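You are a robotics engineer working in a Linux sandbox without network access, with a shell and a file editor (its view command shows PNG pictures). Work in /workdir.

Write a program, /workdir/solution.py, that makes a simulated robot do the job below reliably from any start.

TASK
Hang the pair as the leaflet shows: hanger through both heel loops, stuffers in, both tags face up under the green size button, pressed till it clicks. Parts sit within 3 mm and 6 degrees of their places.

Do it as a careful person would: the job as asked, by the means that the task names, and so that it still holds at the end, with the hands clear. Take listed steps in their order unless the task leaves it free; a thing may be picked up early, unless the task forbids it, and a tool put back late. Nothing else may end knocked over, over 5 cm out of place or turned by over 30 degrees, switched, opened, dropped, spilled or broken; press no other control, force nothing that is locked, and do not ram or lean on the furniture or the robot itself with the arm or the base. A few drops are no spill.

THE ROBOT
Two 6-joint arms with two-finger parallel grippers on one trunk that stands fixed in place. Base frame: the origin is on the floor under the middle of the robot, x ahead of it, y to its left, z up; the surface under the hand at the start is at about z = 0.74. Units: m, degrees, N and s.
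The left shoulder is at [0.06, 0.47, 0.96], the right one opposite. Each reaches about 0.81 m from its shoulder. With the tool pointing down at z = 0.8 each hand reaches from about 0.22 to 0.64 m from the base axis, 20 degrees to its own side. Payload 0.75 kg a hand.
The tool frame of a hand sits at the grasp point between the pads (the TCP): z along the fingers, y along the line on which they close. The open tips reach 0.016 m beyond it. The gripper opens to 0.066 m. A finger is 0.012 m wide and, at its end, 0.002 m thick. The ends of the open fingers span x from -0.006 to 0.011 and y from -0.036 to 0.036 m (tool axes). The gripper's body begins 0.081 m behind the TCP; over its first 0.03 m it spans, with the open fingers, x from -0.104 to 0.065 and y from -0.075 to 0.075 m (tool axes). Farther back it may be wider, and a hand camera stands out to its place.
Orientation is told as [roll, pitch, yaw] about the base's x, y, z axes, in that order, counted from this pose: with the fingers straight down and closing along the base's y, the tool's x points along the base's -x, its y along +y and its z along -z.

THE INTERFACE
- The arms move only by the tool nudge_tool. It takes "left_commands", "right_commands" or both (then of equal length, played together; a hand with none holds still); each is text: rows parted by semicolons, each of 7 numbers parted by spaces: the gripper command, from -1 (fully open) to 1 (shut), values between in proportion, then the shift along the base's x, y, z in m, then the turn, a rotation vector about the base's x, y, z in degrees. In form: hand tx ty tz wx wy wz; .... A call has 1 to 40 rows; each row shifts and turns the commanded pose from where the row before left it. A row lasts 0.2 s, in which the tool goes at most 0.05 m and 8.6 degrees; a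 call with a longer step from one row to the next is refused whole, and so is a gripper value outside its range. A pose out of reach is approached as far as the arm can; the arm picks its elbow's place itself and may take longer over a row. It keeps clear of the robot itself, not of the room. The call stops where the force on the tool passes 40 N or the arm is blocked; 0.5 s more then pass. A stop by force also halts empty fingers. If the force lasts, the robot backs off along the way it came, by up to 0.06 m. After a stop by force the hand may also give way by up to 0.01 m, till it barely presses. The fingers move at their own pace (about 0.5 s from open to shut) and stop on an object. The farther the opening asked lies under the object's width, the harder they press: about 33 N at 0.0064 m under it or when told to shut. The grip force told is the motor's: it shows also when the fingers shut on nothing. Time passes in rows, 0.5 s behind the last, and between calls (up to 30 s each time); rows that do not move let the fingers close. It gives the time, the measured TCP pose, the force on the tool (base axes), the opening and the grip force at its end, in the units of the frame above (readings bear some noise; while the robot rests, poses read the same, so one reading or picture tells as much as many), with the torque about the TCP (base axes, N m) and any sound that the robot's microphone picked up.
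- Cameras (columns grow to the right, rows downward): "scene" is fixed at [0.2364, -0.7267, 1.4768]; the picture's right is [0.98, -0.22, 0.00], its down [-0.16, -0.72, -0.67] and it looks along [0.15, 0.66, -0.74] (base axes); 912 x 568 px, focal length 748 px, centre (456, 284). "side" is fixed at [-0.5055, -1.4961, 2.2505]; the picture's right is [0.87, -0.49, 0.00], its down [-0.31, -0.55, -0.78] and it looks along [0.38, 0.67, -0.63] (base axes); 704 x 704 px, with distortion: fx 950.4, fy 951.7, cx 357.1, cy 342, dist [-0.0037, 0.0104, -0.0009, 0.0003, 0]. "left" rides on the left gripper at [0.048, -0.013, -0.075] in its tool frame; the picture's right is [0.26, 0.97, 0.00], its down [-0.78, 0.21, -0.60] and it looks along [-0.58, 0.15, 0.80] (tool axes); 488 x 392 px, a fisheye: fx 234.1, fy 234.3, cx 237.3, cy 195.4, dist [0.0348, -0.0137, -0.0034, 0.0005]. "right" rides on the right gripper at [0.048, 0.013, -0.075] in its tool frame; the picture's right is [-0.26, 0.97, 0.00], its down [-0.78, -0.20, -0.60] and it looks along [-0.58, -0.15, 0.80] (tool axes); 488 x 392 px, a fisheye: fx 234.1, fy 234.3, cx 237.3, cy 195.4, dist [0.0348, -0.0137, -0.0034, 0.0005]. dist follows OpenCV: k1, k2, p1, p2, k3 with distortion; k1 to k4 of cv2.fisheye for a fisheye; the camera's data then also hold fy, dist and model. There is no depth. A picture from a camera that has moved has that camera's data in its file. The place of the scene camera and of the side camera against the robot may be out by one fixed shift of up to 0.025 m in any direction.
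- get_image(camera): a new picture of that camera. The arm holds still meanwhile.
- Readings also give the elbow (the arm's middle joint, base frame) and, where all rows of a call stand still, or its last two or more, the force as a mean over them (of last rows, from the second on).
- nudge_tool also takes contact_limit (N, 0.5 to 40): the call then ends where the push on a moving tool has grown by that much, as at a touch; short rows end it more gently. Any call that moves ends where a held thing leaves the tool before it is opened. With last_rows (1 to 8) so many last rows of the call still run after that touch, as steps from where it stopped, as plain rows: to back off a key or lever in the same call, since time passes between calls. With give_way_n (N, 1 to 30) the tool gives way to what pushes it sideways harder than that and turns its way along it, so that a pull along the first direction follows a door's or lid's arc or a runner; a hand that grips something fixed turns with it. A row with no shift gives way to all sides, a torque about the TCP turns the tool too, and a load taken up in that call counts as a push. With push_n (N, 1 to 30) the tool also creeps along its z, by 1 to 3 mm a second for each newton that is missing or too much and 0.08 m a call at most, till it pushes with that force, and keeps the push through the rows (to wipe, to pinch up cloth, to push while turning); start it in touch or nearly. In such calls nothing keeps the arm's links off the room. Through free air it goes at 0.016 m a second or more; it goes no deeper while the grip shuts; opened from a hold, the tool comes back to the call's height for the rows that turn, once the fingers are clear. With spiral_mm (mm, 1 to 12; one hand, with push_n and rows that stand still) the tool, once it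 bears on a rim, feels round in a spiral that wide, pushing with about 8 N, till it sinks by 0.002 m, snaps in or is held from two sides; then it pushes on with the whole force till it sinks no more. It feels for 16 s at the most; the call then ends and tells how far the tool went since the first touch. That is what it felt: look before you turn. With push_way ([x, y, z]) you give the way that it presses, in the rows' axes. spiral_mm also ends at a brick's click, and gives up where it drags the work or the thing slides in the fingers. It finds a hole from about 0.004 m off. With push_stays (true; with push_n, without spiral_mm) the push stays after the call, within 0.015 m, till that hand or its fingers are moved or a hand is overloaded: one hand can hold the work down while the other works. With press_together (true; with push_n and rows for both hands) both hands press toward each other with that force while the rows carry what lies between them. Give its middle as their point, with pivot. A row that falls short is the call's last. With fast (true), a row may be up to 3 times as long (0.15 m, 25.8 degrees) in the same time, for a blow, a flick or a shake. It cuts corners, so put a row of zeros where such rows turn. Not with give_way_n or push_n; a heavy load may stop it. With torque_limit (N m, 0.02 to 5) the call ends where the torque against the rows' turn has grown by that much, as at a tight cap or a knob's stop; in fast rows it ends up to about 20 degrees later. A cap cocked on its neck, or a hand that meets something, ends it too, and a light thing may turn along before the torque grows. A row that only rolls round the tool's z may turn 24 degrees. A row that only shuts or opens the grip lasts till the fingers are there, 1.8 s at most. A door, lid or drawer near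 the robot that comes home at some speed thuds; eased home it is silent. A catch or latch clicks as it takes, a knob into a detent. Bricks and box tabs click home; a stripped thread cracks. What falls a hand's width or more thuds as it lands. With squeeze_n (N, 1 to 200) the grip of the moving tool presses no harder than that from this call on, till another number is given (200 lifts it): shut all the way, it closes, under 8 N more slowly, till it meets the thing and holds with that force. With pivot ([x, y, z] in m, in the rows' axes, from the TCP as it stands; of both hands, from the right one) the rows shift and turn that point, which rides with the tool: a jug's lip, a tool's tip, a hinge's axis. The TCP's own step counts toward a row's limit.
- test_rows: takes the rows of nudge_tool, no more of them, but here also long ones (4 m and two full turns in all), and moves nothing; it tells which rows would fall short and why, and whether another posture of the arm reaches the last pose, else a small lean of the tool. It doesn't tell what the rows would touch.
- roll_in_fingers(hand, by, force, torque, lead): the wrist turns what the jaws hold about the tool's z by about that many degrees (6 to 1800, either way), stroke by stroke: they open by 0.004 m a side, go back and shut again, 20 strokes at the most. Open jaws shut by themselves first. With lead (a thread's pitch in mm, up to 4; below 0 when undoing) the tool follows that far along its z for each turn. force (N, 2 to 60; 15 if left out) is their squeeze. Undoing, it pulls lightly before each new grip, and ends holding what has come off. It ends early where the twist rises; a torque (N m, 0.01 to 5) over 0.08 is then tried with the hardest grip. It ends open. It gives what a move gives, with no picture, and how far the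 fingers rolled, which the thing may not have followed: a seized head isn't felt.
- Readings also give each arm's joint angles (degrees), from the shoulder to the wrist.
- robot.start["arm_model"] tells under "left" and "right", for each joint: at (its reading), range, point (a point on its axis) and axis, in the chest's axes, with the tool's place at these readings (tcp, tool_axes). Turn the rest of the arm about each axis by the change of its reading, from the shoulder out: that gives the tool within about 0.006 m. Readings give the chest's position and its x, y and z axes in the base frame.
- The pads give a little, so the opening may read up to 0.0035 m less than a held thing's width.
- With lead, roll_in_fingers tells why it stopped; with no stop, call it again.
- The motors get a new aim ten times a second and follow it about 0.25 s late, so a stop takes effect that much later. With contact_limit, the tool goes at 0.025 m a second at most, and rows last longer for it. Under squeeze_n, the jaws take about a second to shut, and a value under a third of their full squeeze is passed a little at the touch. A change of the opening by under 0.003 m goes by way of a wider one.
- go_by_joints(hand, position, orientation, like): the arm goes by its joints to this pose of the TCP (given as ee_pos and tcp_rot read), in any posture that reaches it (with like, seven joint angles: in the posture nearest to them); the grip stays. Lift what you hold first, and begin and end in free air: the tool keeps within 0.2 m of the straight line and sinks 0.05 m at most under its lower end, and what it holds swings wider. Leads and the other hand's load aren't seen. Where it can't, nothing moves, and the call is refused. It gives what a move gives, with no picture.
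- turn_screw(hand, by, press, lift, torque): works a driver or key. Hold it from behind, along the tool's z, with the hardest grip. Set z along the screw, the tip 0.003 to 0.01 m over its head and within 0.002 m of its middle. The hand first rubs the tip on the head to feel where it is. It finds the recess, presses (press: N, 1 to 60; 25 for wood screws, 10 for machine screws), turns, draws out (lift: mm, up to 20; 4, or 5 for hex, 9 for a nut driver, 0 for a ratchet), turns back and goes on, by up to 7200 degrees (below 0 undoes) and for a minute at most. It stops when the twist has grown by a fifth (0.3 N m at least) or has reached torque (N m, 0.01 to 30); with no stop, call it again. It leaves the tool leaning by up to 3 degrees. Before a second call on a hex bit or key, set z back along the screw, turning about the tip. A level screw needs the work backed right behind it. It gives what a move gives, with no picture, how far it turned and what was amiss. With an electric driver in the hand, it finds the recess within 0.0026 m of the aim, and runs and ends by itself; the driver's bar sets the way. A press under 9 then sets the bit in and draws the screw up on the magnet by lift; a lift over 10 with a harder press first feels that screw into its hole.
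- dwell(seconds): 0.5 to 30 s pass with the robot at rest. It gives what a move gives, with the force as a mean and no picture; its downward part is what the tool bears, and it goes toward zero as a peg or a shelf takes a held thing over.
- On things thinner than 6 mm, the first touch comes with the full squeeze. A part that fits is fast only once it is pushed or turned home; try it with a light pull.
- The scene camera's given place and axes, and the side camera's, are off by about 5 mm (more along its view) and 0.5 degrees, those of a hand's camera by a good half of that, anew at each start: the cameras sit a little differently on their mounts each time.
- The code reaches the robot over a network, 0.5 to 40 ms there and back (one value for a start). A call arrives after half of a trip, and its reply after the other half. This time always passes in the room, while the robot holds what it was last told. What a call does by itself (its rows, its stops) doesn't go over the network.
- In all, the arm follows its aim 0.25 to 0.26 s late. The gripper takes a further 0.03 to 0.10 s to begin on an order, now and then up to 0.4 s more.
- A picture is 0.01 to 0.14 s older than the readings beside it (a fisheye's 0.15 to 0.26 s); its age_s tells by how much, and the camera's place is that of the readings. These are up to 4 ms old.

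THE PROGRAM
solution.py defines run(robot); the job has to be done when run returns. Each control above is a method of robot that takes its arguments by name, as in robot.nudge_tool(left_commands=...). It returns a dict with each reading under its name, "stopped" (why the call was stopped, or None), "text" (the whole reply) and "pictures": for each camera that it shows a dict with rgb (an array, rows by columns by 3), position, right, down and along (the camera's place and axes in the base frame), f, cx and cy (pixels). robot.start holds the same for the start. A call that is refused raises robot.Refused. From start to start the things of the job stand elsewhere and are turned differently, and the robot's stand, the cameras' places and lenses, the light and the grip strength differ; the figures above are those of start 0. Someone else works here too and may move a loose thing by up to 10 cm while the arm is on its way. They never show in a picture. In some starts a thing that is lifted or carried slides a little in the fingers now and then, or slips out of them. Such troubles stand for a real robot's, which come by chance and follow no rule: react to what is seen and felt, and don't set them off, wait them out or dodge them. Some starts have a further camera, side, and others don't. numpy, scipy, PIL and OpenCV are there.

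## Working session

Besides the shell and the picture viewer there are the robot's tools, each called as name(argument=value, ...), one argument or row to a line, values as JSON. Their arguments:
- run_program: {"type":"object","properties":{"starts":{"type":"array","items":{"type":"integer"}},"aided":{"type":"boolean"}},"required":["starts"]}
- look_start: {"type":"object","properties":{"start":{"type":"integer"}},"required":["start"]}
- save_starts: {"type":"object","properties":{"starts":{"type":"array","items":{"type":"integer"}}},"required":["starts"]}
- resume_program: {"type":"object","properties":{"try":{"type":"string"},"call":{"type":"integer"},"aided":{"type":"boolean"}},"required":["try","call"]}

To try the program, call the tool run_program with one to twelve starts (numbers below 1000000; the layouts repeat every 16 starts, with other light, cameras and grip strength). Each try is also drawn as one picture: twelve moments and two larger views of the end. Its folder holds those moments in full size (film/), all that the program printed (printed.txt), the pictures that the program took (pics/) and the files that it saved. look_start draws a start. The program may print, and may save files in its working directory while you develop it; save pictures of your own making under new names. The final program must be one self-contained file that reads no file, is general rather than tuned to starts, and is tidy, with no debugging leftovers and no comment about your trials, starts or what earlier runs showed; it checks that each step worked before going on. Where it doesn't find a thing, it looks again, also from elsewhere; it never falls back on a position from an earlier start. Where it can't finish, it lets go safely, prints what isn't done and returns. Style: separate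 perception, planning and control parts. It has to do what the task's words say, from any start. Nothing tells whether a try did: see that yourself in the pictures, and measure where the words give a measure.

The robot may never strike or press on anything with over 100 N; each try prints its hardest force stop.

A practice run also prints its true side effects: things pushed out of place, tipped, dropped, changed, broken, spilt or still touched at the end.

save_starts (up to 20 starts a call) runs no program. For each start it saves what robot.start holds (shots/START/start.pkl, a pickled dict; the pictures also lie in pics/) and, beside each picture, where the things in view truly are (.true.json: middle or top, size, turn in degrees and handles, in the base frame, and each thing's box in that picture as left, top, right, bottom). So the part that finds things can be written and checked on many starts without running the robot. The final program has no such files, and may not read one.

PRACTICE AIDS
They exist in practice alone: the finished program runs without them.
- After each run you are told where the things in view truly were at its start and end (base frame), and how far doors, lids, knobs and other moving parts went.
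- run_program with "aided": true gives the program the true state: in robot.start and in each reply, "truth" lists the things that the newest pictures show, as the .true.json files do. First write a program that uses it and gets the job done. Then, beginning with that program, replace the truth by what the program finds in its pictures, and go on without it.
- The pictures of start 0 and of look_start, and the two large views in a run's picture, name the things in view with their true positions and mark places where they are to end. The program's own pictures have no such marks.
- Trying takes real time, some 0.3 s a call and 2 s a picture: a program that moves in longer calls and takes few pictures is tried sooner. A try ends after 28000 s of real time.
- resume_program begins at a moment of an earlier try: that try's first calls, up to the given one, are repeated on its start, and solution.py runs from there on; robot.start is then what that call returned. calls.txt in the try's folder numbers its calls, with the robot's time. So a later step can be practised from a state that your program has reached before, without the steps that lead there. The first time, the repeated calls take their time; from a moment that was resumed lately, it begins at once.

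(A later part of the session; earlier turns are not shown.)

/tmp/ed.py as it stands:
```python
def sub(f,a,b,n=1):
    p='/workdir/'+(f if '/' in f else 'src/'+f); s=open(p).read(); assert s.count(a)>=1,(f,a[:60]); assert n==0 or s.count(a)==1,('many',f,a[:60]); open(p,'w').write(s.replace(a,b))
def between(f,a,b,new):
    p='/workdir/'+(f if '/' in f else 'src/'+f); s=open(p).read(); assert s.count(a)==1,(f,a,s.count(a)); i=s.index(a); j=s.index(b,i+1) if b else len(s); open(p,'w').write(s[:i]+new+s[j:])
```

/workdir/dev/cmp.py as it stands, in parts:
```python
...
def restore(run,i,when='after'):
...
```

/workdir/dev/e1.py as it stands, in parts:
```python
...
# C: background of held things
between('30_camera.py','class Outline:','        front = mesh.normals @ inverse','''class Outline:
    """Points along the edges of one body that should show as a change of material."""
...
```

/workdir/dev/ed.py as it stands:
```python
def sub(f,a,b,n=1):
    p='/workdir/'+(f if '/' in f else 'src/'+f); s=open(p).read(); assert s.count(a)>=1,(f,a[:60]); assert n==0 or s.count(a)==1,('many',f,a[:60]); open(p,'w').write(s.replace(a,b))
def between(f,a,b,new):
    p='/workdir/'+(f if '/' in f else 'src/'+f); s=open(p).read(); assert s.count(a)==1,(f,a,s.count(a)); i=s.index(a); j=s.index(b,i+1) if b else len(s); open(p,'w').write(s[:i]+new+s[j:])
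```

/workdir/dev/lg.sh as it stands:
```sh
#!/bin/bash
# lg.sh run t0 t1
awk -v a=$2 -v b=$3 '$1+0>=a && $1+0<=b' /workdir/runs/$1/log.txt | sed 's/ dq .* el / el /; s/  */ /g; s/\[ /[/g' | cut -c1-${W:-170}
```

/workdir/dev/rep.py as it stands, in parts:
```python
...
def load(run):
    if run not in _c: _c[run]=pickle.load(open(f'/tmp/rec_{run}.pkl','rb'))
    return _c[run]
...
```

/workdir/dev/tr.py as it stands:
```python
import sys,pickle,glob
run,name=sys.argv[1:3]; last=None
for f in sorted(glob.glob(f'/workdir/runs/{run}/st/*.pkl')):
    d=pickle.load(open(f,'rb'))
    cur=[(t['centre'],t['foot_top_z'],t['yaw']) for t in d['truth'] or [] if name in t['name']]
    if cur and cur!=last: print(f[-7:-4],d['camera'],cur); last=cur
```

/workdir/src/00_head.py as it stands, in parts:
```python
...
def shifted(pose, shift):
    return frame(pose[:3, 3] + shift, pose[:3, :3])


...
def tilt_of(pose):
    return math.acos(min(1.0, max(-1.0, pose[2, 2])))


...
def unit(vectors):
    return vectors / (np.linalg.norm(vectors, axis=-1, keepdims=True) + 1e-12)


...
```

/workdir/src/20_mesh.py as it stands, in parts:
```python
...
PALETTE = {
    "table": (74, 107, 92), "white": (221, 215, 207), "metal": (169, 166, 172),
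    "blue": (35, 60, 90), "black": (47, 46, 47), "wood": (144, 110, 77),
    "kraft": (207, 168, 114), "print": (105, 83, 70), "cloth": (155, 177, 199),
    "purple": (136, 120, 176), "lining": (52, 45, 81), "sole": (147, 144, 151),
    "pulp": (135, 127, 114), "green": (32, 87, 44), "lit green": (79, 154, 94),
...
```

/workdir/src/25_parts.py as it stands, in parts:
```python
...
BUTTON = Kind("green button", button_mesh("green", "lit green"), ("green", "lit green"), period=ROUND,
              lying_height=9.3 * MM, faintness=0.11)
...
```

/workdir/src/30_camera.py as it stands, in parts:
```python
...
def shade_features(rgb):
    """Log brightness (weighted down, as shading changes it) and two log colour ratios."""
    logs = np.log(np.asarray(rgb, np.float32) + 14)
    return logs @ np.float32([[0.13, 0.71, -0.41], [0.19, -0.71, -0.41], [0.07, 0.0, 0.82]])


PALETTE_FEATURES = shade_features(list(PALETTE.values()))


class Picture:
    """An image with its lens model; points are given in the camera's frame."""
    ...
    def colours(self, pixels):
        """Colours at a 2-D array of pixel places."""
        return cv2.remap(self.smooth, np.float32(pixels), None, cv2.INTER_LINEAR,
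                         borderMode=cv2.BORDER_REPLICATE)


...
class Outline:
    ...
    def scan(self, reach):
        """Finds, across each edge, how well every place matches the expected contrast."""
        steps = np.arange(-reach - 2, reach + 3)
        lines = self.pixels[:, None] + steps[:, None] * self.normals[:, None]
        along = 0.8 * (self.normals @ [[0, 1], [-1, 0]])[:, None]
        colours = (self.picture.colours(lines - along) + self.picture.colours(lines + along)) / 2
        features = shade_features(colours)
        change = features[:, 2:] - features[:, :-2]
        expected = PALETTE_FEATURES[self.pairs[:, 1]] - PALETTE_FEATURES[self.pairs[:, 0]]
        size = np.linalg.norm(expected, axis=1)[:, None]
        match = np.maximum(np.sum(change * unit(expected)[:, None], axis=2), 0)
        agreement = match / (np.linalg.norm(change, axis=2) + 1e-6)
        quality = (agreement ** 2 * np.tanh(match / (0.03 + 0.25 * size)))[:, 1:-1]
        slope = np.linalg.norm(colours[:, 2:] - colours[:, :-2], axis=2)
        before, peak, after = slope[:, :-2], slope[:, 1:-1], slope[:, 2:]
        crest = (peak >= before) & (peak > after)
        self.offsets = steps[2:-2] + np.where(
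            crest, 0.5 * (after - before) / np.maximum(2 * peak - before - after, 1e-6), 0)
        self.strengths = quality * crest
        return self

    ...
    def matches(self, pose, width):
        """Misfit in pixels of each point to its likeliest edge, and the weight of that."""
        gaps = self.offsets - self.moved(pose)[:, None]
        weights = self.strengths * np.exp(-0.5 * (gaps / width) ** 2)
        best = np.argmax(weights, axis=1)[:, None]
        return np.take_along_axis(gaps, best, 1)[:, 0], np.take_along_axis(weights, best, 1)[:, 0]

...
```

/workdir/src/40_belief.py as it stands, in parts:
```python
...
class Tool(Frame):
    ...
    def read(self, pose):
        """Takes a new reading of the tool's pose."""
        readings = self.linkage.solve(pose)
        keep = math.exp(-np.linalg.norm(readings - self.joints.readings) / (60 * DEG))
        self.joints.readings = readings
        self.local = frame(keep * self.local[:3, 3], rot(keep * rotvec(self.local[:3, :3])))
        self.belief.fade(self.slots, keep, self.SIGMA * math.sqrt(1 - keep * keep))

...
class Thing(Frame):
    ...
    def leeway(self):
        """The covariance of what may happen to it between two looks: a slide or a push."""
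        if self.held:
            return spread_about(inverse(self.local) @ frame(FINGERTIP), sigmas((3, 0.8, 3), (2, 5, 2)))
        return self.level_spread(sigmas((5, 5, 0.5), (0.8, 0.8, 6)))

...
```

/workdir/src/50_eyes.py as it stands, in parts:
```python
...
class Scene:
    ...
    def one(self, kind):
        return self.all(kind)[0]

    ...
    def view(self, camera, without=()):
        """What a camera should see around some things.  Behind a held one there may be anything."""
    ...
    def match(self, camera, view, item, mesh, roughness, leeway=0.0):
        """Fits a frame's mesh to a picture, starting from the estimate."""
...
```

View /workdir/v/o.png

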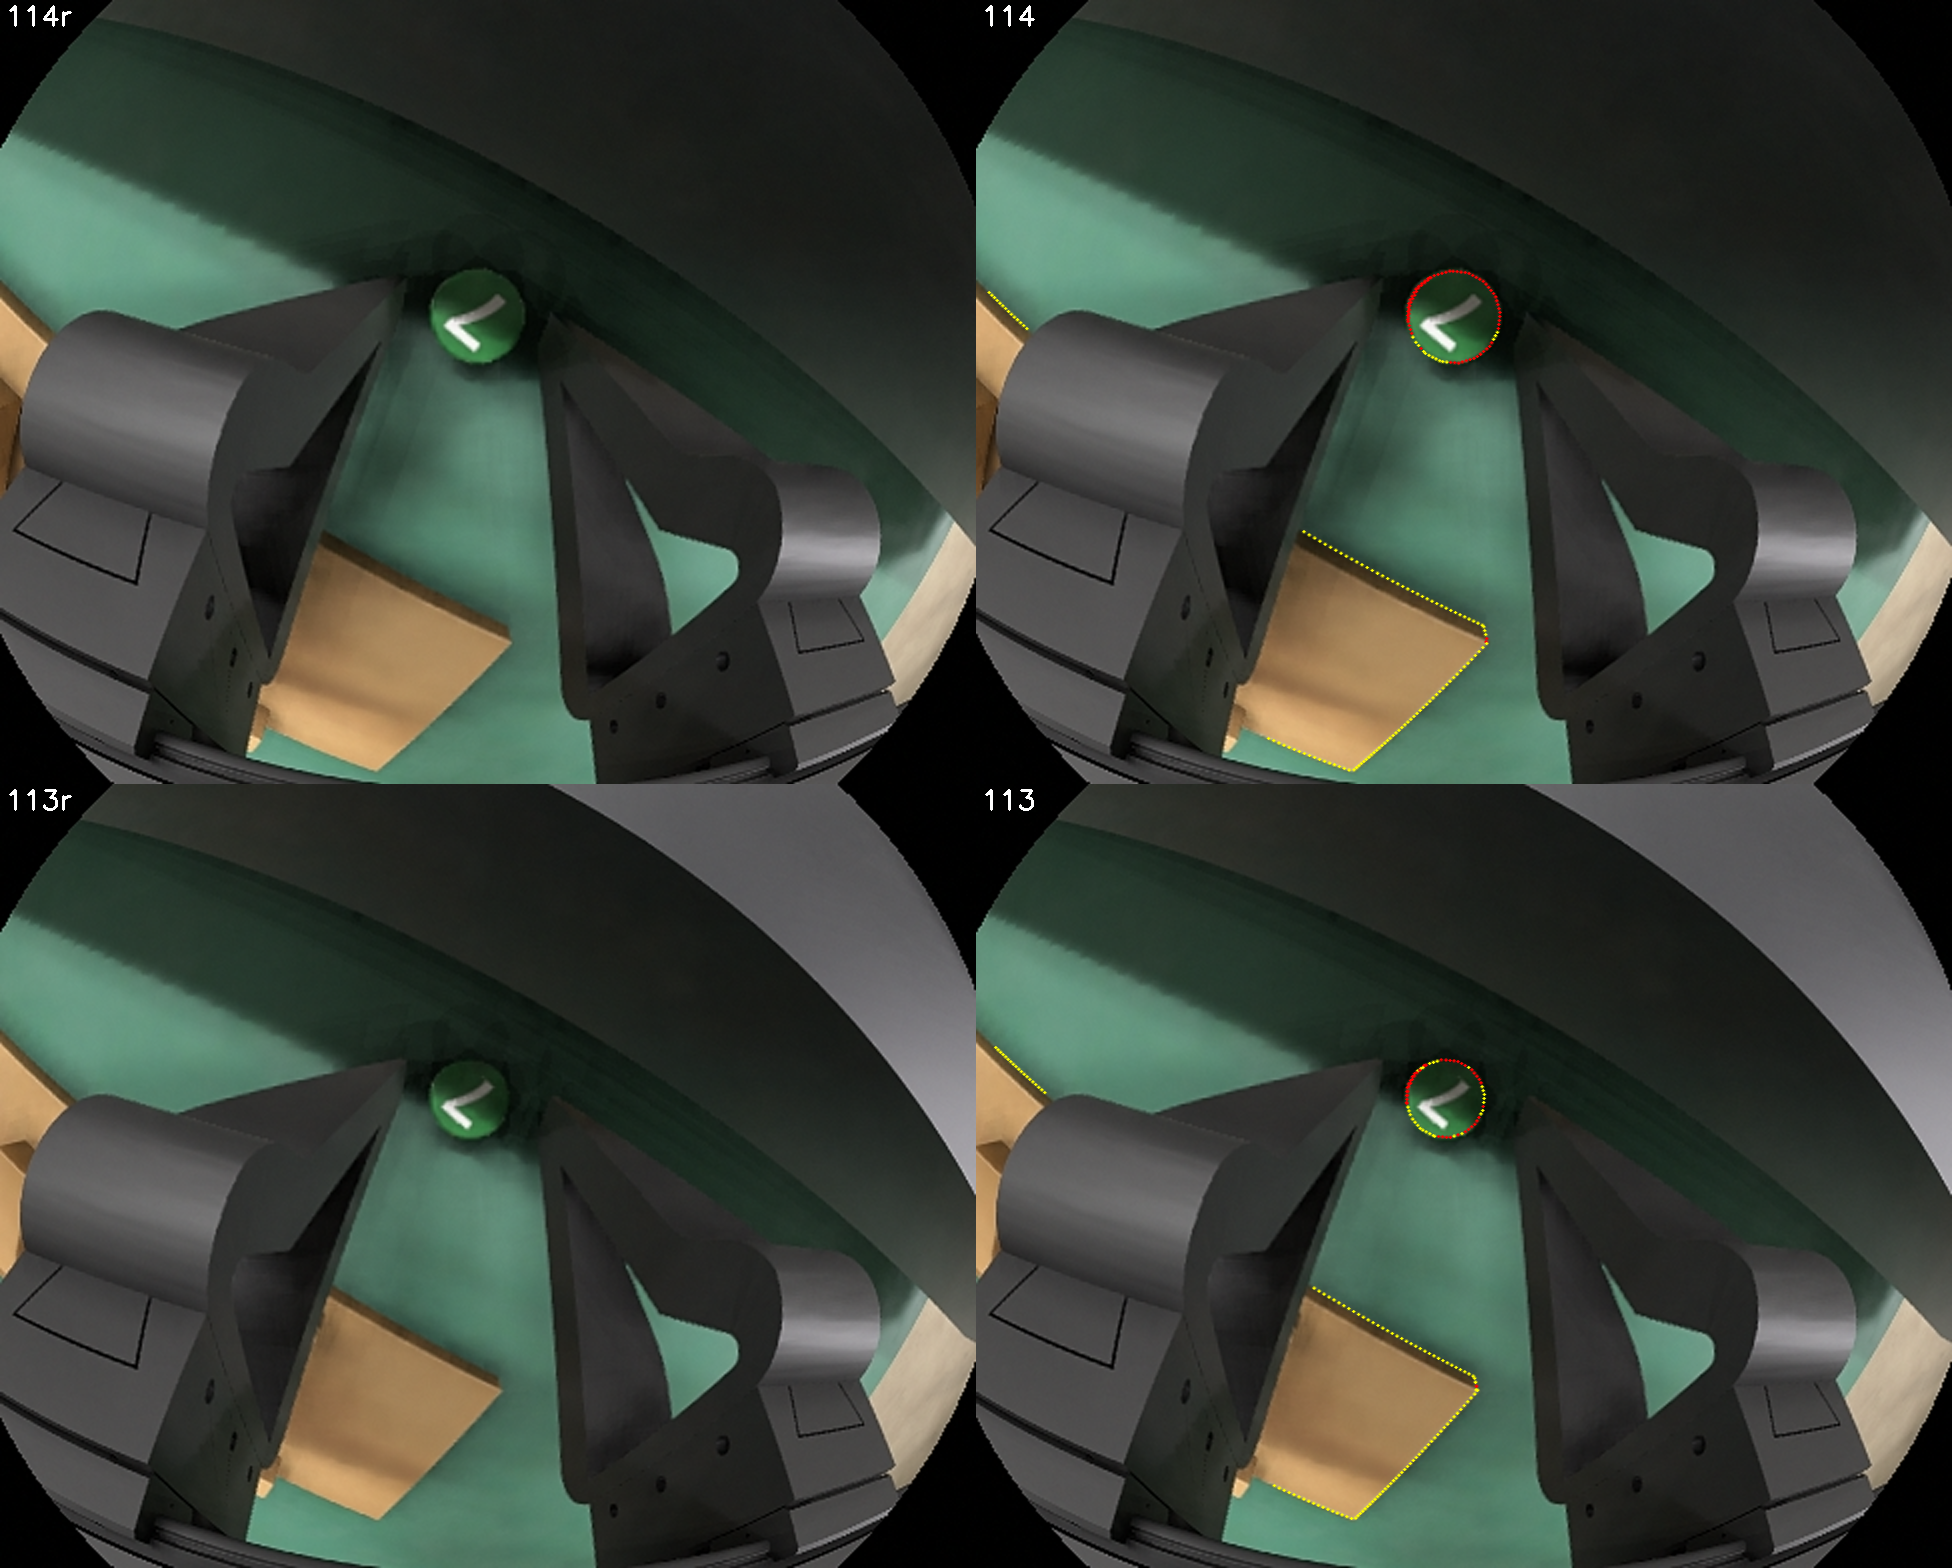

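```bash
cd /workdir/dev && cat > t9.py <<'EOF'
from cmp import *
sc,d,pic=restore('021_start0',114,'before'); t=sc.one(BUTTON); v=sc.view('left',[t])
s=sc.match('left',v,t,t.kind.mesh,t.kind.roughness); o=s.fit.outline; print(s.fit.merit,s.fit.count,s.faintness)
g,w=o.matches(s.fit.pose,1.0); names=list(PALETTE)
for k in range(0,len(o),7):
    line=o.pixels[k]+np.arange(-3,4)[:,None]*o.normals[k]; c=pic.colours(line[None])[0]; f=shade_features(c)
    e=PALETTE_FEATURES[o.pairs[k,1]]-PALETTE_FEATURES[o.pairs[k,0]]
    print(names[o.pairs[k,0]],names[o.pairs[k,1]],'g %.1f w %.2f'%(g[k],w[k]),e,f[4]-f[2],f[5]-f[1],np.int32(c[[1,5]]).ravel())
EOF
python t9.py
```

```text
0.13481818570837623 86 0.10873563218390805
lit green table g 0.7 w 0.23 [-0.07  0.19  0.14] [-0.13  0.05  0.03] [-0.23  0.11  0.08] [23 50 26  8 18 10]
lit green table g 1.2 w 0.08 [-0.07  0.19  0.14] [-0.07  0.11  0.03] [-0.29  0.12  0.03] [36 64 39 12 20 12]
lit green table g 0.7 w 0.16 [-0.07  0.19  0.14] [-0.22  0.03  0.03] [-0.33  0.14  0.08] [ 65 137  77  23  44  29]
lit green table g 0.1 w 0.12 [-0.07  0.19  0.14] [-0.3  -0.01  0.05] [-0.4   0.11  0.11] [ 53 113  63  11  27  17]
lit green table g -0.1 w 0.44 [-0.07  0.19  0.14] [-0.19  0.08  0.05] [-0.28  0.18  0.1 ] [18 41 20  3  9  4]
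lit green table g 0.7 w 0.06 [-0.07  0.19  0.14] [-0.11  0.04  0.04] [-0.24  0.06  0.07] [24 43 24  7 15  8]
lit green table g -0.0 w 0.16 [-0.07  0.19  0.14] [-0.18  0.01  0.05] [-0.27  0.08  0.11] [24 45 25  6 13  8]
lit green table g 0.8 w 0.28 [-0.07  0.19  0.14] [-0.03  0.11  0.04] [-0.13  0.15  0.07] [27 51 28 18 28 19]
lit green table g 0.6 w 0.25 [-0.07  0.19  0.14] [-0.09  0.05  0.04] [-0.2   0.07  0.07] [25 51 26 10 22 12]
lit green table g 2.0 w 0.01 [-0.07  0.19  0.14] [0.05 0.09 0.03] [-0.04  0.13  0.04] [22 45 24 22 34 22]
lit green table g 0.9 w 0.01 [-0.07  0.19  0.14] [-0.18 -0.04 -0.01] [-0.36 -0.05  0.01] [ 65 124  74  16  42  21]
table lit green g -0.5 w 0.37 [ 0.07 -0.19 -0.14] [ 0.19 -0.07 -0.05] [ 0.26 -0.19 -0.11] [ 31  51  38  64 132  75]
lit green table g -0.1 w 0.75 [-0.07  0.19  0.14] [-0.1   0.1   0.06] [-0.12  0.22  0.11] [ 64 135  77  52  79  62]
```

```bash
cd /workdir/dev && cat > bt.py <<'EOF'
from cmp import *
import glob,re,random
random.seed(1)
res={}
for run in ['021_start0','021_start3','021_start4','021_start15','020_start2','020_start5','020_start8','019_start1','019_start6']:
    L=open(f'/workdir/runs/{run}/log.txt').read().split('\n')
    for key,pat,n in (('btn hand','*gre',9),('btn scene',' gre:',3),('stu hand','*stu',3),('han hand','*han',2)):
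        ls=[l for l in L if ' pic ' in l and pat in l and (' scene ' in l)==('scene' in key) and ' side ' not in l]
        for l in random.sample(ls,min(n,len(ls))):
            i=int(l.split()[2]); sc,d,pic=restore(run,i,'after'); cam=d['camera']
            t=sc.one(BUTTON) if 'btn' in key else sc.things[d['watched'][0]]
            if not t.found or tilt_of(t.pose)>.5: continue
            v=sc.view(cam,[t]); a=sc.match(cam,v,t,t.kind.mesh,t.kind.roughness,t.leeway())
            if a.hidden or a.faintness<0.03 and 'btn' in key: continue
            res.setdefault(key,[[],[]])[0].append(a.fit.merit)
            if t.held: continue
            loc=t.local.copy()
            for k in range(3):
                an=random.random()*6.3; t.local=shifted(loc,0.07*np.array([math.cos(an),math.sin(an),0]))
                b=sc.match(cam,v,t,t.kind.mesh,t.kind.roughness,t.leeway())
                if not b.hidden: res[key][1].append(b.fit.merit)
for k,(a,b) in res.items(): print(k,len(a),'true',np.percentile(a,[0,10,25,50,90]),len(b),'decoy',np.percentile(b,[50,75,90,97,100]))
EOF
python bt.py; cat > e4.py <<'EOF'
from ed import *
between('30_camera.py','''        expected = PALETTE_FEATURES[self.pairs[:, 1]] - PALETTE_FEATURES[self.pairs[:, 0]]
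        size''','''        slope = np.linalg.norm(colours''','''        expected = (LIT_OR_SHADED[:, self.pairs[:, 1]] - LIT_OR_SHADED[:, self.pairs[:, 0]])[:, :, None]
        match = np.maximum(np.sum(change * unit(expected), axis=3), 0)
        agreement = match / (np.linalg.norm(change, axis=2) + 1e-6)
        quality = np.max(agreement ** 2 * np.tanh(match / (0.03 + 0.25 * np.linalg.norm(expected, axis=3))), axis=0)
''')
sub('30_camera.py','self.strengths = quality * crest','self.strengths = quality[:, 1:-1] * crest')
sub('30_camera.py','''PALETTE_FEATURES = shade_features(list(PALETTE.values()))
''','''PALETTE_FEATURES = shade_features(list(PALETTE.values()))
# The table next to a thing may lie in shadow.
LIT_OR_SHADED = np.array([PALETTE_FEATURES, shade_features(list({**PALETTE, "table": (37, 54, 46)}.values()))])
''')
EOF
cp ../src/30_camera.py /tmp/30_camera.bak; python e4.py; grep -n "def unit" -A2 ../src/00_head.py; python bt.py
```

```text
btn hand 52 true [0.12 0.21 0.31 0.39 0.55] 62 decoy [-0.06 -0.05 -0.02  0.01  0.04]
btn scene 20 true [0.35 0.37 0.39 0.47 0.56] 44 decoy [-0.08 -0.05  0.01  0.05  0.07]
stu hand 27 true [0.45 0.5  0.52 0.59 0.68] 27 decoy [-0.04 -0.02  0.01  0.04  0.06]
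han hand 18 true [0.53 0.56 0.62 0.66 0.72] 27 decoy [0.05 0.08 0.18 0.29 0.47]
116:def unit(vectors):
117-    return vectors / (np.linalg.norm(vectors, axis=-1, keepdims=True) + 1e-12)
118-
btn hand 52 true [0.14 0.28 0.39 0.5  0.64] 62 decoy [-0.06 -0.04 -0.01  0.02  0.04]
btn scene 20 true [0.39 0.41 0.41 0.51 0.61] 44 decoy [-0.08 -0.05  0.02  0.07  0.08]
stu hand 27 true [0.47 0.5  0.58 0.65 0.74] 27 decoy [-0.01  0.02  0.06  0.23  0.5 ]
han hand 18 true [0.57 0.59 0.62 0.66 0.73] 27 decoy [0.06 0.11 0.18 0.3  0.48]
```

```bash
cd /workdir/dev && cat > e5.py <<'EOF'
from ed import *
between('30_camera.py','# The table next to a thing may','class Picture','''# Where the table lies in shadow, the green button stands out from it by brightness more than by hue.
LIT_OR_SHADED = PALETTE_FEATURES + np.multiply.outer((0, 0.25), np.outer(["green" in name for name in PALETTE], (1, 0, 0)))


''')
EOF
python e5.py; python bt.py; cd ..; W=200 dev/lg.sh 021_start15 766 785 | grep -v " mv "; cd dev; python cmp.py 021_start15 146 147 148 149 150| grep -E "pic|shoe"
```

```text
btn hand 52 true [0.14 0.28 0.39 0.51 0.65] 62 decoy [-0.06 -0.03 -0.01  0.02  0.04]
btn scene 20 true [0.41 0.42 0.43 0.52 0.62] 44 decoy [-0.08 -0.05  0.02  0.06  0.07]
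stu hand 27 true [0.45 0.5  0.52 0.59 0.68] 27 decoy [-0.04 -0.02  0.01  0.04  0.06]
han hand 18 true [0.53 0.56 0.62 0.66 0.72] 27 decoy [0.05 0.08 0.18 0.29 0.47]
 766.3 push 8 [-0.2 -0.1 -0.8] [-0. -0. -0.] [10.4, 11.1, 10.3]
 767.2 push 0 [-0.01 -0.19 0.4 ] [0. 0. 0.1] [-2.3, -2.8, -5.3]
 767.2 pic 146 call 465 right 0.3s *gre:0.48/52/1 han:0.65/260/2 jig:0.54/174/3 rig:0.40/175/3 lef:0.54/126/1 res:0.51/60/1 bar:0.64/188/0 kra:0.70/260/0 stu:0.47/32/0
 767.2 in hand [1.4 0.12 -1.92] [0.17 0.82 1.18] gap 18.4
 767.2 pic 147 call 466 right 0.3s gre:0.48/52/0 jig:0.53/175/3 rig:0.40/174/3 lef:0.53/126/1 res:0.50/60/1 bar:0.65/185/0 kra:0.69/260/0 stu:0.48/32/0 *han:0.65/260/0
 767.2 hanger [0.01 -0.84 70.12] 0.5
 767.2 SQUARED 0.5
 770.6 pic 148 call 469 right 0.2s han:0.63/260/1 jig:0.57/182/1 rig:0.41/185/2 lef:0.46/167/1 res:0.43/76/0 bar:0.66/192/1 kra:0.68/244/0 stu:0.46/50/0 stu:-0.17/12/0! *gre:0.62/47/1
 770.6 PLACED green button 0.3 mm 0.0 0.4 deg [0.14 0.09 0.19]
 770.6 pic 149 call 470 scene 0.3s res:0.61/37/0 rig:0.50/260/1 lef:0.45/189/0 jig:0.68/236/0 han:0.60/112/1 stu:0.09/25/0! bar:0.70/61/1 stu:0.60/20/0 kra:0.54/49/1 gre:0.47/24/0 red:-0.24/5/0!
 770.6 CARRY right shoe right final tip [64. 0. 48.] lean 25b roll -5 cost 3.9 from [492. -97. 741.] 1 to [494. -97. 740.] -0 call 470
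 779.6 pic 150 call 472 right 0.5s lef:0.44/260/1 han:0.60/205/1 jig:0.45/260/1 stu:0.48/93/1 bar:0.56/146/2 stu:-0.16/13/0! kra:0.56/152/3 gre:0.59/33/1 *rig:0.45/260/1
 782.9 pic 151 call 474 right 0.6s lef:0.47/213/1 han:0.61/200/0 jig:0.37/260/0 stu:0.51/136/1 stu:0.71/16/0 bar:0.58/145/1 kra:0.47/138/3 gre:0.37/39/1 *rig:0.43/260/4
 782.9 steered [-0.5 1.12 -1.05] [-0.08 0.26 0.2 ]
pic 146 right jig [476.3 -53.5 739.9] -0.3
  right shoe   est [574.  -95.6 740.8] 0.8 true [578. -92.] 0.74 1.0
  left shoe    est [577.   -9.4 740.4] 1.5 true [582.  -5.] 0.74 2.0
pic 147 right jig [476.3 -53.5 739.9] -0.3
  right shoe   est [574.  -95.6 740.9] 0.8 true [578. -92.] 0.74 1.0
  left shoe    est [577.1  -9.4 740.4] 1.5 true [582.  -5.] 0.74 2.0
pic 148 right jig [476.3 -53.5 739.9] -0.3
  right shoe   est [573.9 -95.6 740.9] 0.8 true [578. -92.] 0.74 1.0
  left shoe    est [577.1  -9.4 740.4] 1.5 true [582.  -5.] 0.74 2.0
pic 149 scene jig [476.3 -53.5 739.9] -0.3
  right shoe   est [573.9 -95.5 740.9] 0.8 true [578. -92.] 0.74 1.0
  left shoe    est [577.   -9.4 740.4] 1.5 true [582.  -5.] 0.74 2.0
pic 150 right jig [476.3 -53.5 739.9] -0.3
  right shoe   est [573.9 -95.6 740.9] 0.7 true [578. -92.] 0.74 1.0
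  left shoe    est [577.   -9.4 740.4] 1.5 true [582.  -5.] 0.74 2.0
```

```bash
cd /workdir/dev; python tr.py 021_start15 "light blue trainer" | tail -12 | cut -c1-130; python tr.py 021_start15 "pulp stuffer" | tail -24 | cut -c1-130; cd ..; W=100 dev/lg.sh 021_start15 495 535 | grep -v "in hand"
```

```text
063 right [([0.582, -0.005, 0.782], [0.74, 0.823], -88.0), ([0.583, -0.093, 0.788], [0.741, 0.835], -89.0)]
064 right [([0.582, -0.005, 0.782], [0.74, 0.823], -88.0), ([0.581, -0.09, 0.783], [0.739, 0.827], -88.0)]
065 right [([0.582, -0.005, 0.782], [0.74, 0.823], -88.0), ([0.582, -0.093, 0.788], [0.742, 0.835], -89.0)]
066 right [([0.582, -0.005, 0.782], [0.74, 0.823], -88.0), ([0.581, -0.092, 0.784], [0.74, 0.827], -89.0)]
067 right [([0.582, -0.005, 0.782], [0.74, 0.823], -88.0), ([0.581, -0.093, 0.782], [0.74, 0.823], -89.0)]
091 right [([0.582, -0.005, 0.782], [0.74, 0.823], -88.0), ([0.579, -0.093, 0.782], [0.74, 0.823], -88.0)]
093 right [([0.582, -0.005, 0.782], [0.74, 0.823], -88.0), ([0.579, -0.092, 0.782], [0.74, 0.823], -89.0)]
094 right [([0.582, -0.005, 0.782], [0.74, 0.823], -88.0), ([0.578, -0.092, 0.782], [0.74, 0.823], -89.0)]
153 right [([0.582, -0.005, 0.782], [0.74, 0.823], -88.0), ([0.578, -0.092, 0.782], [0.74, 0.824], -89.0)]
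154 right [([0.582, -0.005, 0.782], [0.74, 0.823], -88.0), ([0.58, -0.093, 0.785], [0.74, 0.829], -89.0)]
155 right [([0.582, -0.005, 0.782], [0.74, 0.823], -88.0), ([0.581, -0.092, 0.783], [0.741, 0.826], -90.0)]
156 right [([0.582, -0.005, 0.782], [0.74, 0.823], -88.0), ([0.581, -0.093, 0.782], [0.74, 0.823], -89.0)]
076 right [([0.548, -0.006, 0.872], [0.839, 0.904], 92.0), ([0.42, -0.155, 0.772], [0.74, 0.804], -62.0)]
077 right [([0.549, -0.007, 0.85], [0.817, 0.883], 91.0), ([0.42, -0.155, 0.772], [0.74, 0.804], -62.0)]
078 right [([0.548, -0.006, 0.85], [0.818, 0.883], 92.0), ([0.42, -0.155, 0.772], [0.74, 0.804], -62.0)]
079 right [([0.548, -0.006, 0.804], [0.771, 0.836], 92.0), ([0.42, -0.155, 0.772], [0.74, 0.804], -62.0)]
080 right [([0.548, -0.007, 0.797], [0.764, 0.829], 92.0), ([0.42, -0.155, 0.772], [0.74, 0.804], -62.0)]
081 right [([0.55, -0.008, 0.795], [0.762, 0.828], 92.0), ([0.42, -0.155, 0.772], [0.74, 0.804], -62.0)]
086 right [([0.55, -0.008, 0.795], [0.762, 0.828], 92.0), ([0.42, -0.154, 0.772], [0.74, 0.804], -62.0)]
087 right [([0.55, -0.008, 0.795], [0.762, 0.828], 92.0), ([0.419, -0.155, 0.798], [0.765, 0.83], -62.0)]
088 right [([0.55, -0.008, 0.795], [0.762, 0.828], 92.0), ([0.544, -0.092, 0.868], [0.835, 0.9], -89.0)]
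089 right [([0.55, -0.008, 0.795], [0.762, 0.828], 92.0), ([0.545, -0.094, 0.849], [0.816, 0.881], -89.0)]
090 right [([0.55, -0.008, 0.795], [0.762, 0.828], 92.0), ([0.545, -0.092, 0.851], [0.819, 0.884], -89.0)]
091 right [([0.55, -0.008, 0.795], [0.762, 0.828], 92.0), ([0.545, -0.092, 0.804], [0.771, 0.837], -89.0)]
092 right [([0.55, -0.008, 0.795], [0.762, 0.828], 92.0), ([0.546, -0.094, 0.802], [0.77, 0.835], -89.0)]
093 right [([0.55, -0.008, 0.795], [0.762, 0.828], 92.0), ([0.544, -0.092, 0.803], [0.771, 0.836], -89.0)]
094 right [([0.55, -0.008, 0.795], [0.762, 0.828], 92.0), ([0.544, -0.093, 0.796], [0.763, 0.829], -89.0)]
095 right [([0.55, -0.008, 0.795], [0.762, 0.828], 92.0), ([0.544, -0.094, 0.795], [0.762, 0.828], -89.0)]
101 right [([0.548, -0.006, 0.796], [0.764, 0.829], 92.0), ([0.544, -0.094, 0.795], [0.762, 0.828], -89.0)]
102 right [([0.548, -0.007, 0.796], [0.764, 0.829], 92.0), ([0.544, -0.094, 0.795], [0.762, 0.828], -89.0)]
103 right [([0.547, -0.007, 0.796], [0.764, 0.828], 92.0), ([0.544, -0.094, 0.795], [0.762, 0.828], -89.0)]
104 right [([0.549, -0.006, 0.795], [0.762, 0.828], 92.0), ([0.544, -0.094, 0.795], [0.762, 0.828], -89.0)]
153 right [([0.549, -0.006, 0.795], [0.762, 0.828], 92.0), ([0.544, -0.093, 0.795], [0.762, 0.828], -90.0)]
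154 right [([0.549, -0.006, 0.795], [0.762, 0.828], 92.0), ([0.546, -0.095, 0.797], [0.764, 0.829], -90.0)]
155 right [([0.549, -0.006, 0.795], [0.762, 0.828], 92.0), ([0.547, -0.093, 0.796], [0.763, 0.829], -90.0)]
156 right [([0.549, -0.006, 0.795], [0.762, 0.828], 92.0), ([0.547, -0.094, 0.795], [0.762, 0.828], -90.0)]
 495.4 mv r n16 160.3mm err [-1.5 1.4 -3.6] [-0.2 0.2 0.4] el 51 F [3.7, 3.0, -2.0]
 495.4 pic 88 call 262 right 0.2s *stu:0.47/98/0 rig:0.54/160/1 lef:0.40/220/1 han:0.65/180/1 jig:0.
 497.3 mv r n3 17.4mm err [0.1 1.4 1.7] [0.1 -0.2 0.4] el 54 F [13.2, 13.0, 1.6]
 498.4 mv r n1 2.0mm err [-1.2 0.5 -1.5] [-0. 0.1 0.1] el 54 F [4.0, 5.1, -2.0]
 499.5 mv r n1 1.2mm err [0.9 -1.2 -1.6] [0. -0. 0.] el 55 F [15.6, 13.1, 1.7]
 500.6 mv r n1 2.1mm err [-0.1 -1.5 -0.1] [-0.2 0.2 0.1] el 55 F [3.5, 2.1, -1.7]
 501.8 mv r n1 1.4mm err [0.2 -0.6 -0.1] [-0.1 0.1 -0.1] el 55 F [5.0, 5.1, -1.2]
 502.9 mv r n1 0.7mm err [-0.1 -0.7 -1.1] [0. 0. -0.2] el 55 F [11.0, 10.8, -0.1]
 502.9 pic 89 call 269 right 0.2s *stu:0.45/94/1 rig:0.51/165/1 lef:0.43/208/0 han:0.62/204/1 jig:0.
 504.2 mv r n1 1.3mm err [-1.3 1.1 2.2] [0.2 -0.3 0.2] el 55 F [-10.6, -10.2, -4.6]
 505.3 mv r n1 2.8mm err [-0.3 0.8 2.3] [0.1 -0.1 -0.2] el 55 F [2.1, 1.9, 0.0]
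 507.1 mv r n1 2.4mm err [-0.2 0.7 1.3] [-0.2 0.1 -0.1] el 54 F [-11.1, -10.7, -3.9]
 507.1 pic 90 call 274 right 0.1s *stu:0.48/96/0 rig:0.50/173/1 lef:0.44/208/1 han:0.63/201/1 jig:0.
 507.1 steered [-0.13 0.55 1.27] [0.16 -0.3 0.01]
 510.0 mv r n8 48.3mm err [-0.6 -0.1 2.2] [0.1 -0.2 0. ] el 58 F [-3.3, -3.1, -1.9]
 511.1 mv r n1 2.3mm err [-1.1 -0. 0.5] [0.1 -0. 0.1] el 58 F [-1.5, -1.6, -0.1]
 512.2 mv r n1 1.2mm err [-0.8 1.3 -0.2] [0. -0. -0.] el 58 F [9.4, 7.9, -0.9]
 513.5 mv r n1 1.4mm err [-1.1 0.9 1.1] [0.1 0.2 -0. ] el 58 F [-11.2, -10.3, -2.9]
 514.6 mv r n1 1.8mm err [0.4 0.7 1.6] [0.2 -0.1 0. ] el 58 F [1.5, 2.4, -0.5]
 515.7 mv r n1 1.3mm err [-0.1 0.3 0.3] [-0.1 -0.1 -0.1] el 58 F [-0.4, -0.5, -1.0]
 515.7 pic 91 call 281 right 0.3s *stu:0.51/99/0 rig:0.43/198/5 lef:0.47/191/6 han:0.59/208/4 jig:0.
 517.0 mv r n1 0.8mm err [0.1 0.5 0.4] [0.1 0.1 0.2] el 58 F [-6.7, -5.4, -0.6]
 518.3 mv r n1 1.3mm err [0.5 -1.6 -2.8] [-0.3 0.2 -0.1] el 58 F [-1.6, -2.0, -2.6]
 519.6 mv r n1 3.3mm err [1.2 -0.2 -0.9] [0. 0.1 -0.1] el 58 F [-4.6, -6.0, -2.0]
 520.8 mv r n1 1.5mm err [1.2 -1. 0.9] [0.1 -0.1 -0.3] el 58 F [-9.5, -10.3, -2.1]
 521.9 mv r n1 1.3mm err [-0.4 -0.1 -1.4] [-0. 0. 0.2] el 58 F [8.3, 8.0, -1.3]
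 523.0 mv r n1 0.8mm err [1.4 -1.1 0.3] [-0.1 -0. 0.1] el 58 F [9.9, 9.4, -0.8]
 523.0 pic 92 call 288 right 0.2s *stu:0.53/98/0 rig:0.39/203/4 lef:0.46/194/7 han:0.58/203/2 jig:0.
 524.4 mv r n1 2.1mm err [2.1 0.5 3.3] [0.2 -0.3 0. ] el 57 F [7.1, 6.5, 0.5]
 525.5 mv r n1 2.3mm err [-0.9 1.5 1.2] [-0. -0. 0.2] el 57 F [4.9, 5.0, 0.2]
 527.4 mv r n1 2.4mm err [1.2 0.1 2.7] [-0.1 -0.2 -0.3] el 56 F [3.2, 3.7, -1.7]
 528.5 mv r n1 2.8mm err [-0.4 0.6 0.1] [0.1 0.1 0. ] el 56 F [-4.6, -4.2, -3.6]
 528.5 pic 93 call 294 right 0.2s *stu:0.50/101/0 rig:0.37/197/4 lef:0.48/201/3 han:0.60/209/1 jig:0
 528.5 steered [0.52 1.05 0.59] [-0.05 0.38 -0.11]
 529.8 mv r n1 7.8mm err [0.1 -0.5 0.5] [-0.1 -0. 0. ] el 56 F [-3.1, -3.8, -1.9]
 529.8 pic 94 call 296 right 0.2s *stu:0.53/105/0 rig:0.35/201/7 lef:0.47/196/2 han:0.64/206/1 jig:0
 529.8 brought stuffer 2.2 mm 0.1 0.6 deg [0.55 -0.31 2.11] el 56
 532.8 mv r n4 31.7mm err [0. -0.1 0.5] [0. -0.1 -0.1] el 54 F [-1.8, -1.3, -2.2]
 532.8 pic 95 call 299 right 0.2s rig:0.41/260/1 lef:0.51/210/1 han:0.71/217/2 jig:0.43/252/1 res:0.
 532.8 PLACED stuffer 1.9 mm 0.1 0.6 deg [0.04 -1.79 0.26]
 532.8 pic 96 call 300 scene 0.2s res:0.68/62/0 rig:0.50/260/2 lef:0.46/153/0 jig:0.69/258/0 han:0.6
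 532.8 CARRY stuffer right final tip [0. 0. 52.] lean 36b roll -8 cost 9.7 from [544. -10. 763.] -17
```

```bash
cd /workdir/dev; cat > sp.py <<'EOF'
import sys,pickle,glob,math,numpy as np
rows=[]
for run in sorted(glob.glob('/workdir/runs/0[12][0-9]_*')):
    prev={}
    for f in sorted(glob.glob(run+'/st/*.pkl')):
        try: d=pickle.load(open(f,'rb'))
        except Exception: continue
        t=d['truth']
        if not t: break
        t=t['things'] if isinstance(t,dict) else t
        if d['camera'] not in('left','right'): continue
        for u in [x for x in t if x['name']=='pulp stuffer']:
            for s in [x for x in t if x['name']=='light blue trainer']:
                a=math.radians(s['yaw']+90); r=(np.array(u['centre'][:2])-s['centre'][:2])*1e3; r=np.array([[math.cos(a),math.sin(a)],[-math.sin(a),math.cos(a)]])@r+(82.3,0)
                if abs(r[0]-47)<10 and abs(r[1])<10 and abs(s['yaw']+90)<6:
                    key=round(s['centre'][1]/0.043); z=u['foot_top_z'][0]*1e3-740
                    k=min(prev,key=lambda k:abs(k-s['centre'][1]),default=None)
                    if k is None or abs(k-s['centre'][1])>.02: k=s['centre'][1]; prev[k]=None
                    p=prev[k]; prev[k]=(np.array(s['centre'][:2])*1e3,tuple(u['centre']))
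                    if p is not None and p[1]!=tuple(u['centre']) and 23<z<70: rows.append((r[0],r[1],z,*(prev[k][0]-p[0]),run[-11:],f[-7:-4]))
for x in range(44,53):
    q=[r for r in rows if abs(r[0]-x-.3)<.5]
    if q: print(x+.3,len(q),' '.join('%d@%d%s'%(round(r[1]),r[2],'(%d,%d)'%(round(r[3]),round(r[4])) if abs(r[3])+abs(r[4])>.5 else '') for r in q))
EOF
python sp.py
```

```text
44.3 1 -2@61(1,0)
45.3 2 -2@36 2@32
46.3 10 1@29 0@30 -1@30 1@25 0@31 0@24 -1@32 0@30 1@30 0@24
47.3 37 0@29 -2@28 -1@27 -2@28 -1@28 1@27(-1,-2) 1@28 0@27 -1@27 1@30 -2@24 1@30 1@30 0@25 1@31 0@30 0@58(0,-1) -1@32 -1@31 1@30 1@24 1@24 1@31 1@24 1@30 0@24 1@29 1@31(0,1) -1@24 1@31 1@24 1@24 0@33 0@25 0@31 1@24(-1,0) 1@24(-1,0)
48.3 18 0@29(-1,0) 0@28 -1@28 -1@29 0@28(-1,0) -1@31 0@25 0@24 -1@24 1@29 1@31 0@31 -1@24 2@31(-2,0) 0@24 -1@24 -1@24(2,-1) 0@24
49.3 6 0@24 1@25 0@24 1@30(0,-1) 0@58 0@30
```

```bash
cd /workdir; W=130 dev/lg.sh 021_start15 205 356 | grep -E "pic|in hand|brought" | head -50; cd dev; python cmp.py 021_start15 v 40 44
```

```text
 217.3 pic 36 call 98 right 0.2s rig:0.47/112/1 jig:0.65/115/1 han:0.61/36/1 res:-0.42/1/0! stu:0.58/72/1 stu:0.44/60/0 *lef:0.54/
 220.3 pic 37 call 100 right 0.4s rig:0.46/133/0 jig:0.30/26/1 stu:0.41/61/1 stu:0.45/64/0 *lef:0.44/260/1
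 223.0 pic 38 call 102 right 0.3s rig:0.38/143/0 jig:-0.27/4/0! stu:0.45/40/0 stu:0.13/26/0! *lef:0.31/232/1
 224.8 pic 39 call 104 right 0.4s *lef:0.31/211/2 rig:0.38/141/1 jig:-0.27/4/0! stu:0.42/33/0 stu:0.13/26/0!
 224.8 in hand [0.59 -0.05 -0.54] [0.32 0.46 -0.08] gap 53.7
 226.9 pic 40 call 106 right 0.3s *lef:0.31/199/1 rig:0.46/140/0 jig:-0.17/11/0! stu:0.48/40/0 stu:0.30/34/0
 226.9 in hand [0.61 -0.19 -0.38] [0.49 0.64 -0.03] gap 53.6
 235.5 pic 41 call 109 right 0.3s *lef:0.25/200/1! han:0.66/92/0 jig:0.41/216/1 res:0.33/84/3 rig:-0.16/13/0!
 235.5 in hand [0.6 -0.2 -0.38] [0.5 0.63 -0.03] gap 53.6
 250.3 pic 42 call 115 right 0.3s *lef:0.25/200/1! han:0.72/100/1 jig:0.44/209/2 res:0.35/59/0
 250.3 in hand [0.6 -0.2 -0.38] [0.5 0.63 -0.03] gap 53.6
 261.3 pic 43 call 118 right 0.5s *lef:0.25/200/2! han:0.67/125/4 jig:0.46/173/1 res:0.27/60/0!
 261.3 in hand [0.6 -0.21 -0.38] [0.51 0.63 -0.03] gap 53.6
 273.9 pic 44 call 123 right 0.4s *lef:0.26/199/2! han:0.66/191/1 jig:0.46/196/2 res:0.31/60/1
 273.9 in hand [0.6 -0.2 -0.38] [0.51 0.63 -0.03] gap 53.5
 287.2 pic 45 call 129 right 0.3s *lef:0.26/199/3! han:0.58/200/5 jig:0.42/208/1 res:0.32/61/1
 287.2 in hand [0.61 -0.21 -0.38] [0.51 0.63 -0.03] gap 53.5
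 302.0 pic 46 call 135 right 0.3s *lef:0.25/199/5! han:0.56/260/0 jig:0.38/199/1 res:0.31/63/0
 302.0 in hand [0.61 -0.2 -0.38] [0.51 0.64 -0.03] gap 53.4
 314.9 pic 47 call 141 right 0.3s *lef:0.26/201/5! han:0.53/260/12 jig:0.44/206/3 res:0.32/63/1 kra:-0.42/1/0!
 314.9 in hand [0.6 -0.2 -0.38] [0.51 0.63 -0.03] gap 52.8
 316.2 brought left shoe 6.5 mm 0.1 0.1 deg [1.24 1.17 6.16] el 52
 327.2 pic 48 call 146 right 0.4s *lef:0.27/200/7 han:0.58/253/7 jig:0.41/202/6 res:0.36/62/1
 327.2 in hand [0.41 -0.36 0.03] [0.85 0.15 -0.56] gap 52.8
 328.8 pic 49 call 148 right 0.3s *lef:0.26/208/2! han:0.57/260/3 jig:0.42/197/3 res:0.35/62/0
 328.8 in hand [0.41 -0.36 0.03] [0.84 0.15 -0.56] gap 52.8
 341.9 pic 50 call 154 right 0.3s *lef:0.26/207/5! han:0.58/255/1 jig:0.42/202/1 res:0.31/61/0
 341.9 in hand [0.41 -0.36 0.03] [0.84 0.15 -0.56] gap 52.8
 343.1 brought left shoe 1.3 mm 0.1 0.5 deg [0.59 0.77 0.36] el 55
 354.4 pic 51 call 158 right 0.2s han:0.64/260/2 jig:0.49/231/1 res:0.41/58/0 rig:-0.16/13/0! *lef:0.48/260/4
 354.4 pic 52 call 159 scene 0.2s rig:0.57/260/1 res:0.62/43/0 lef:0.57/260/1 jig:0.70/241/0 han:0.63/152/1 stu:0.56/66/0 stu:0.43
```

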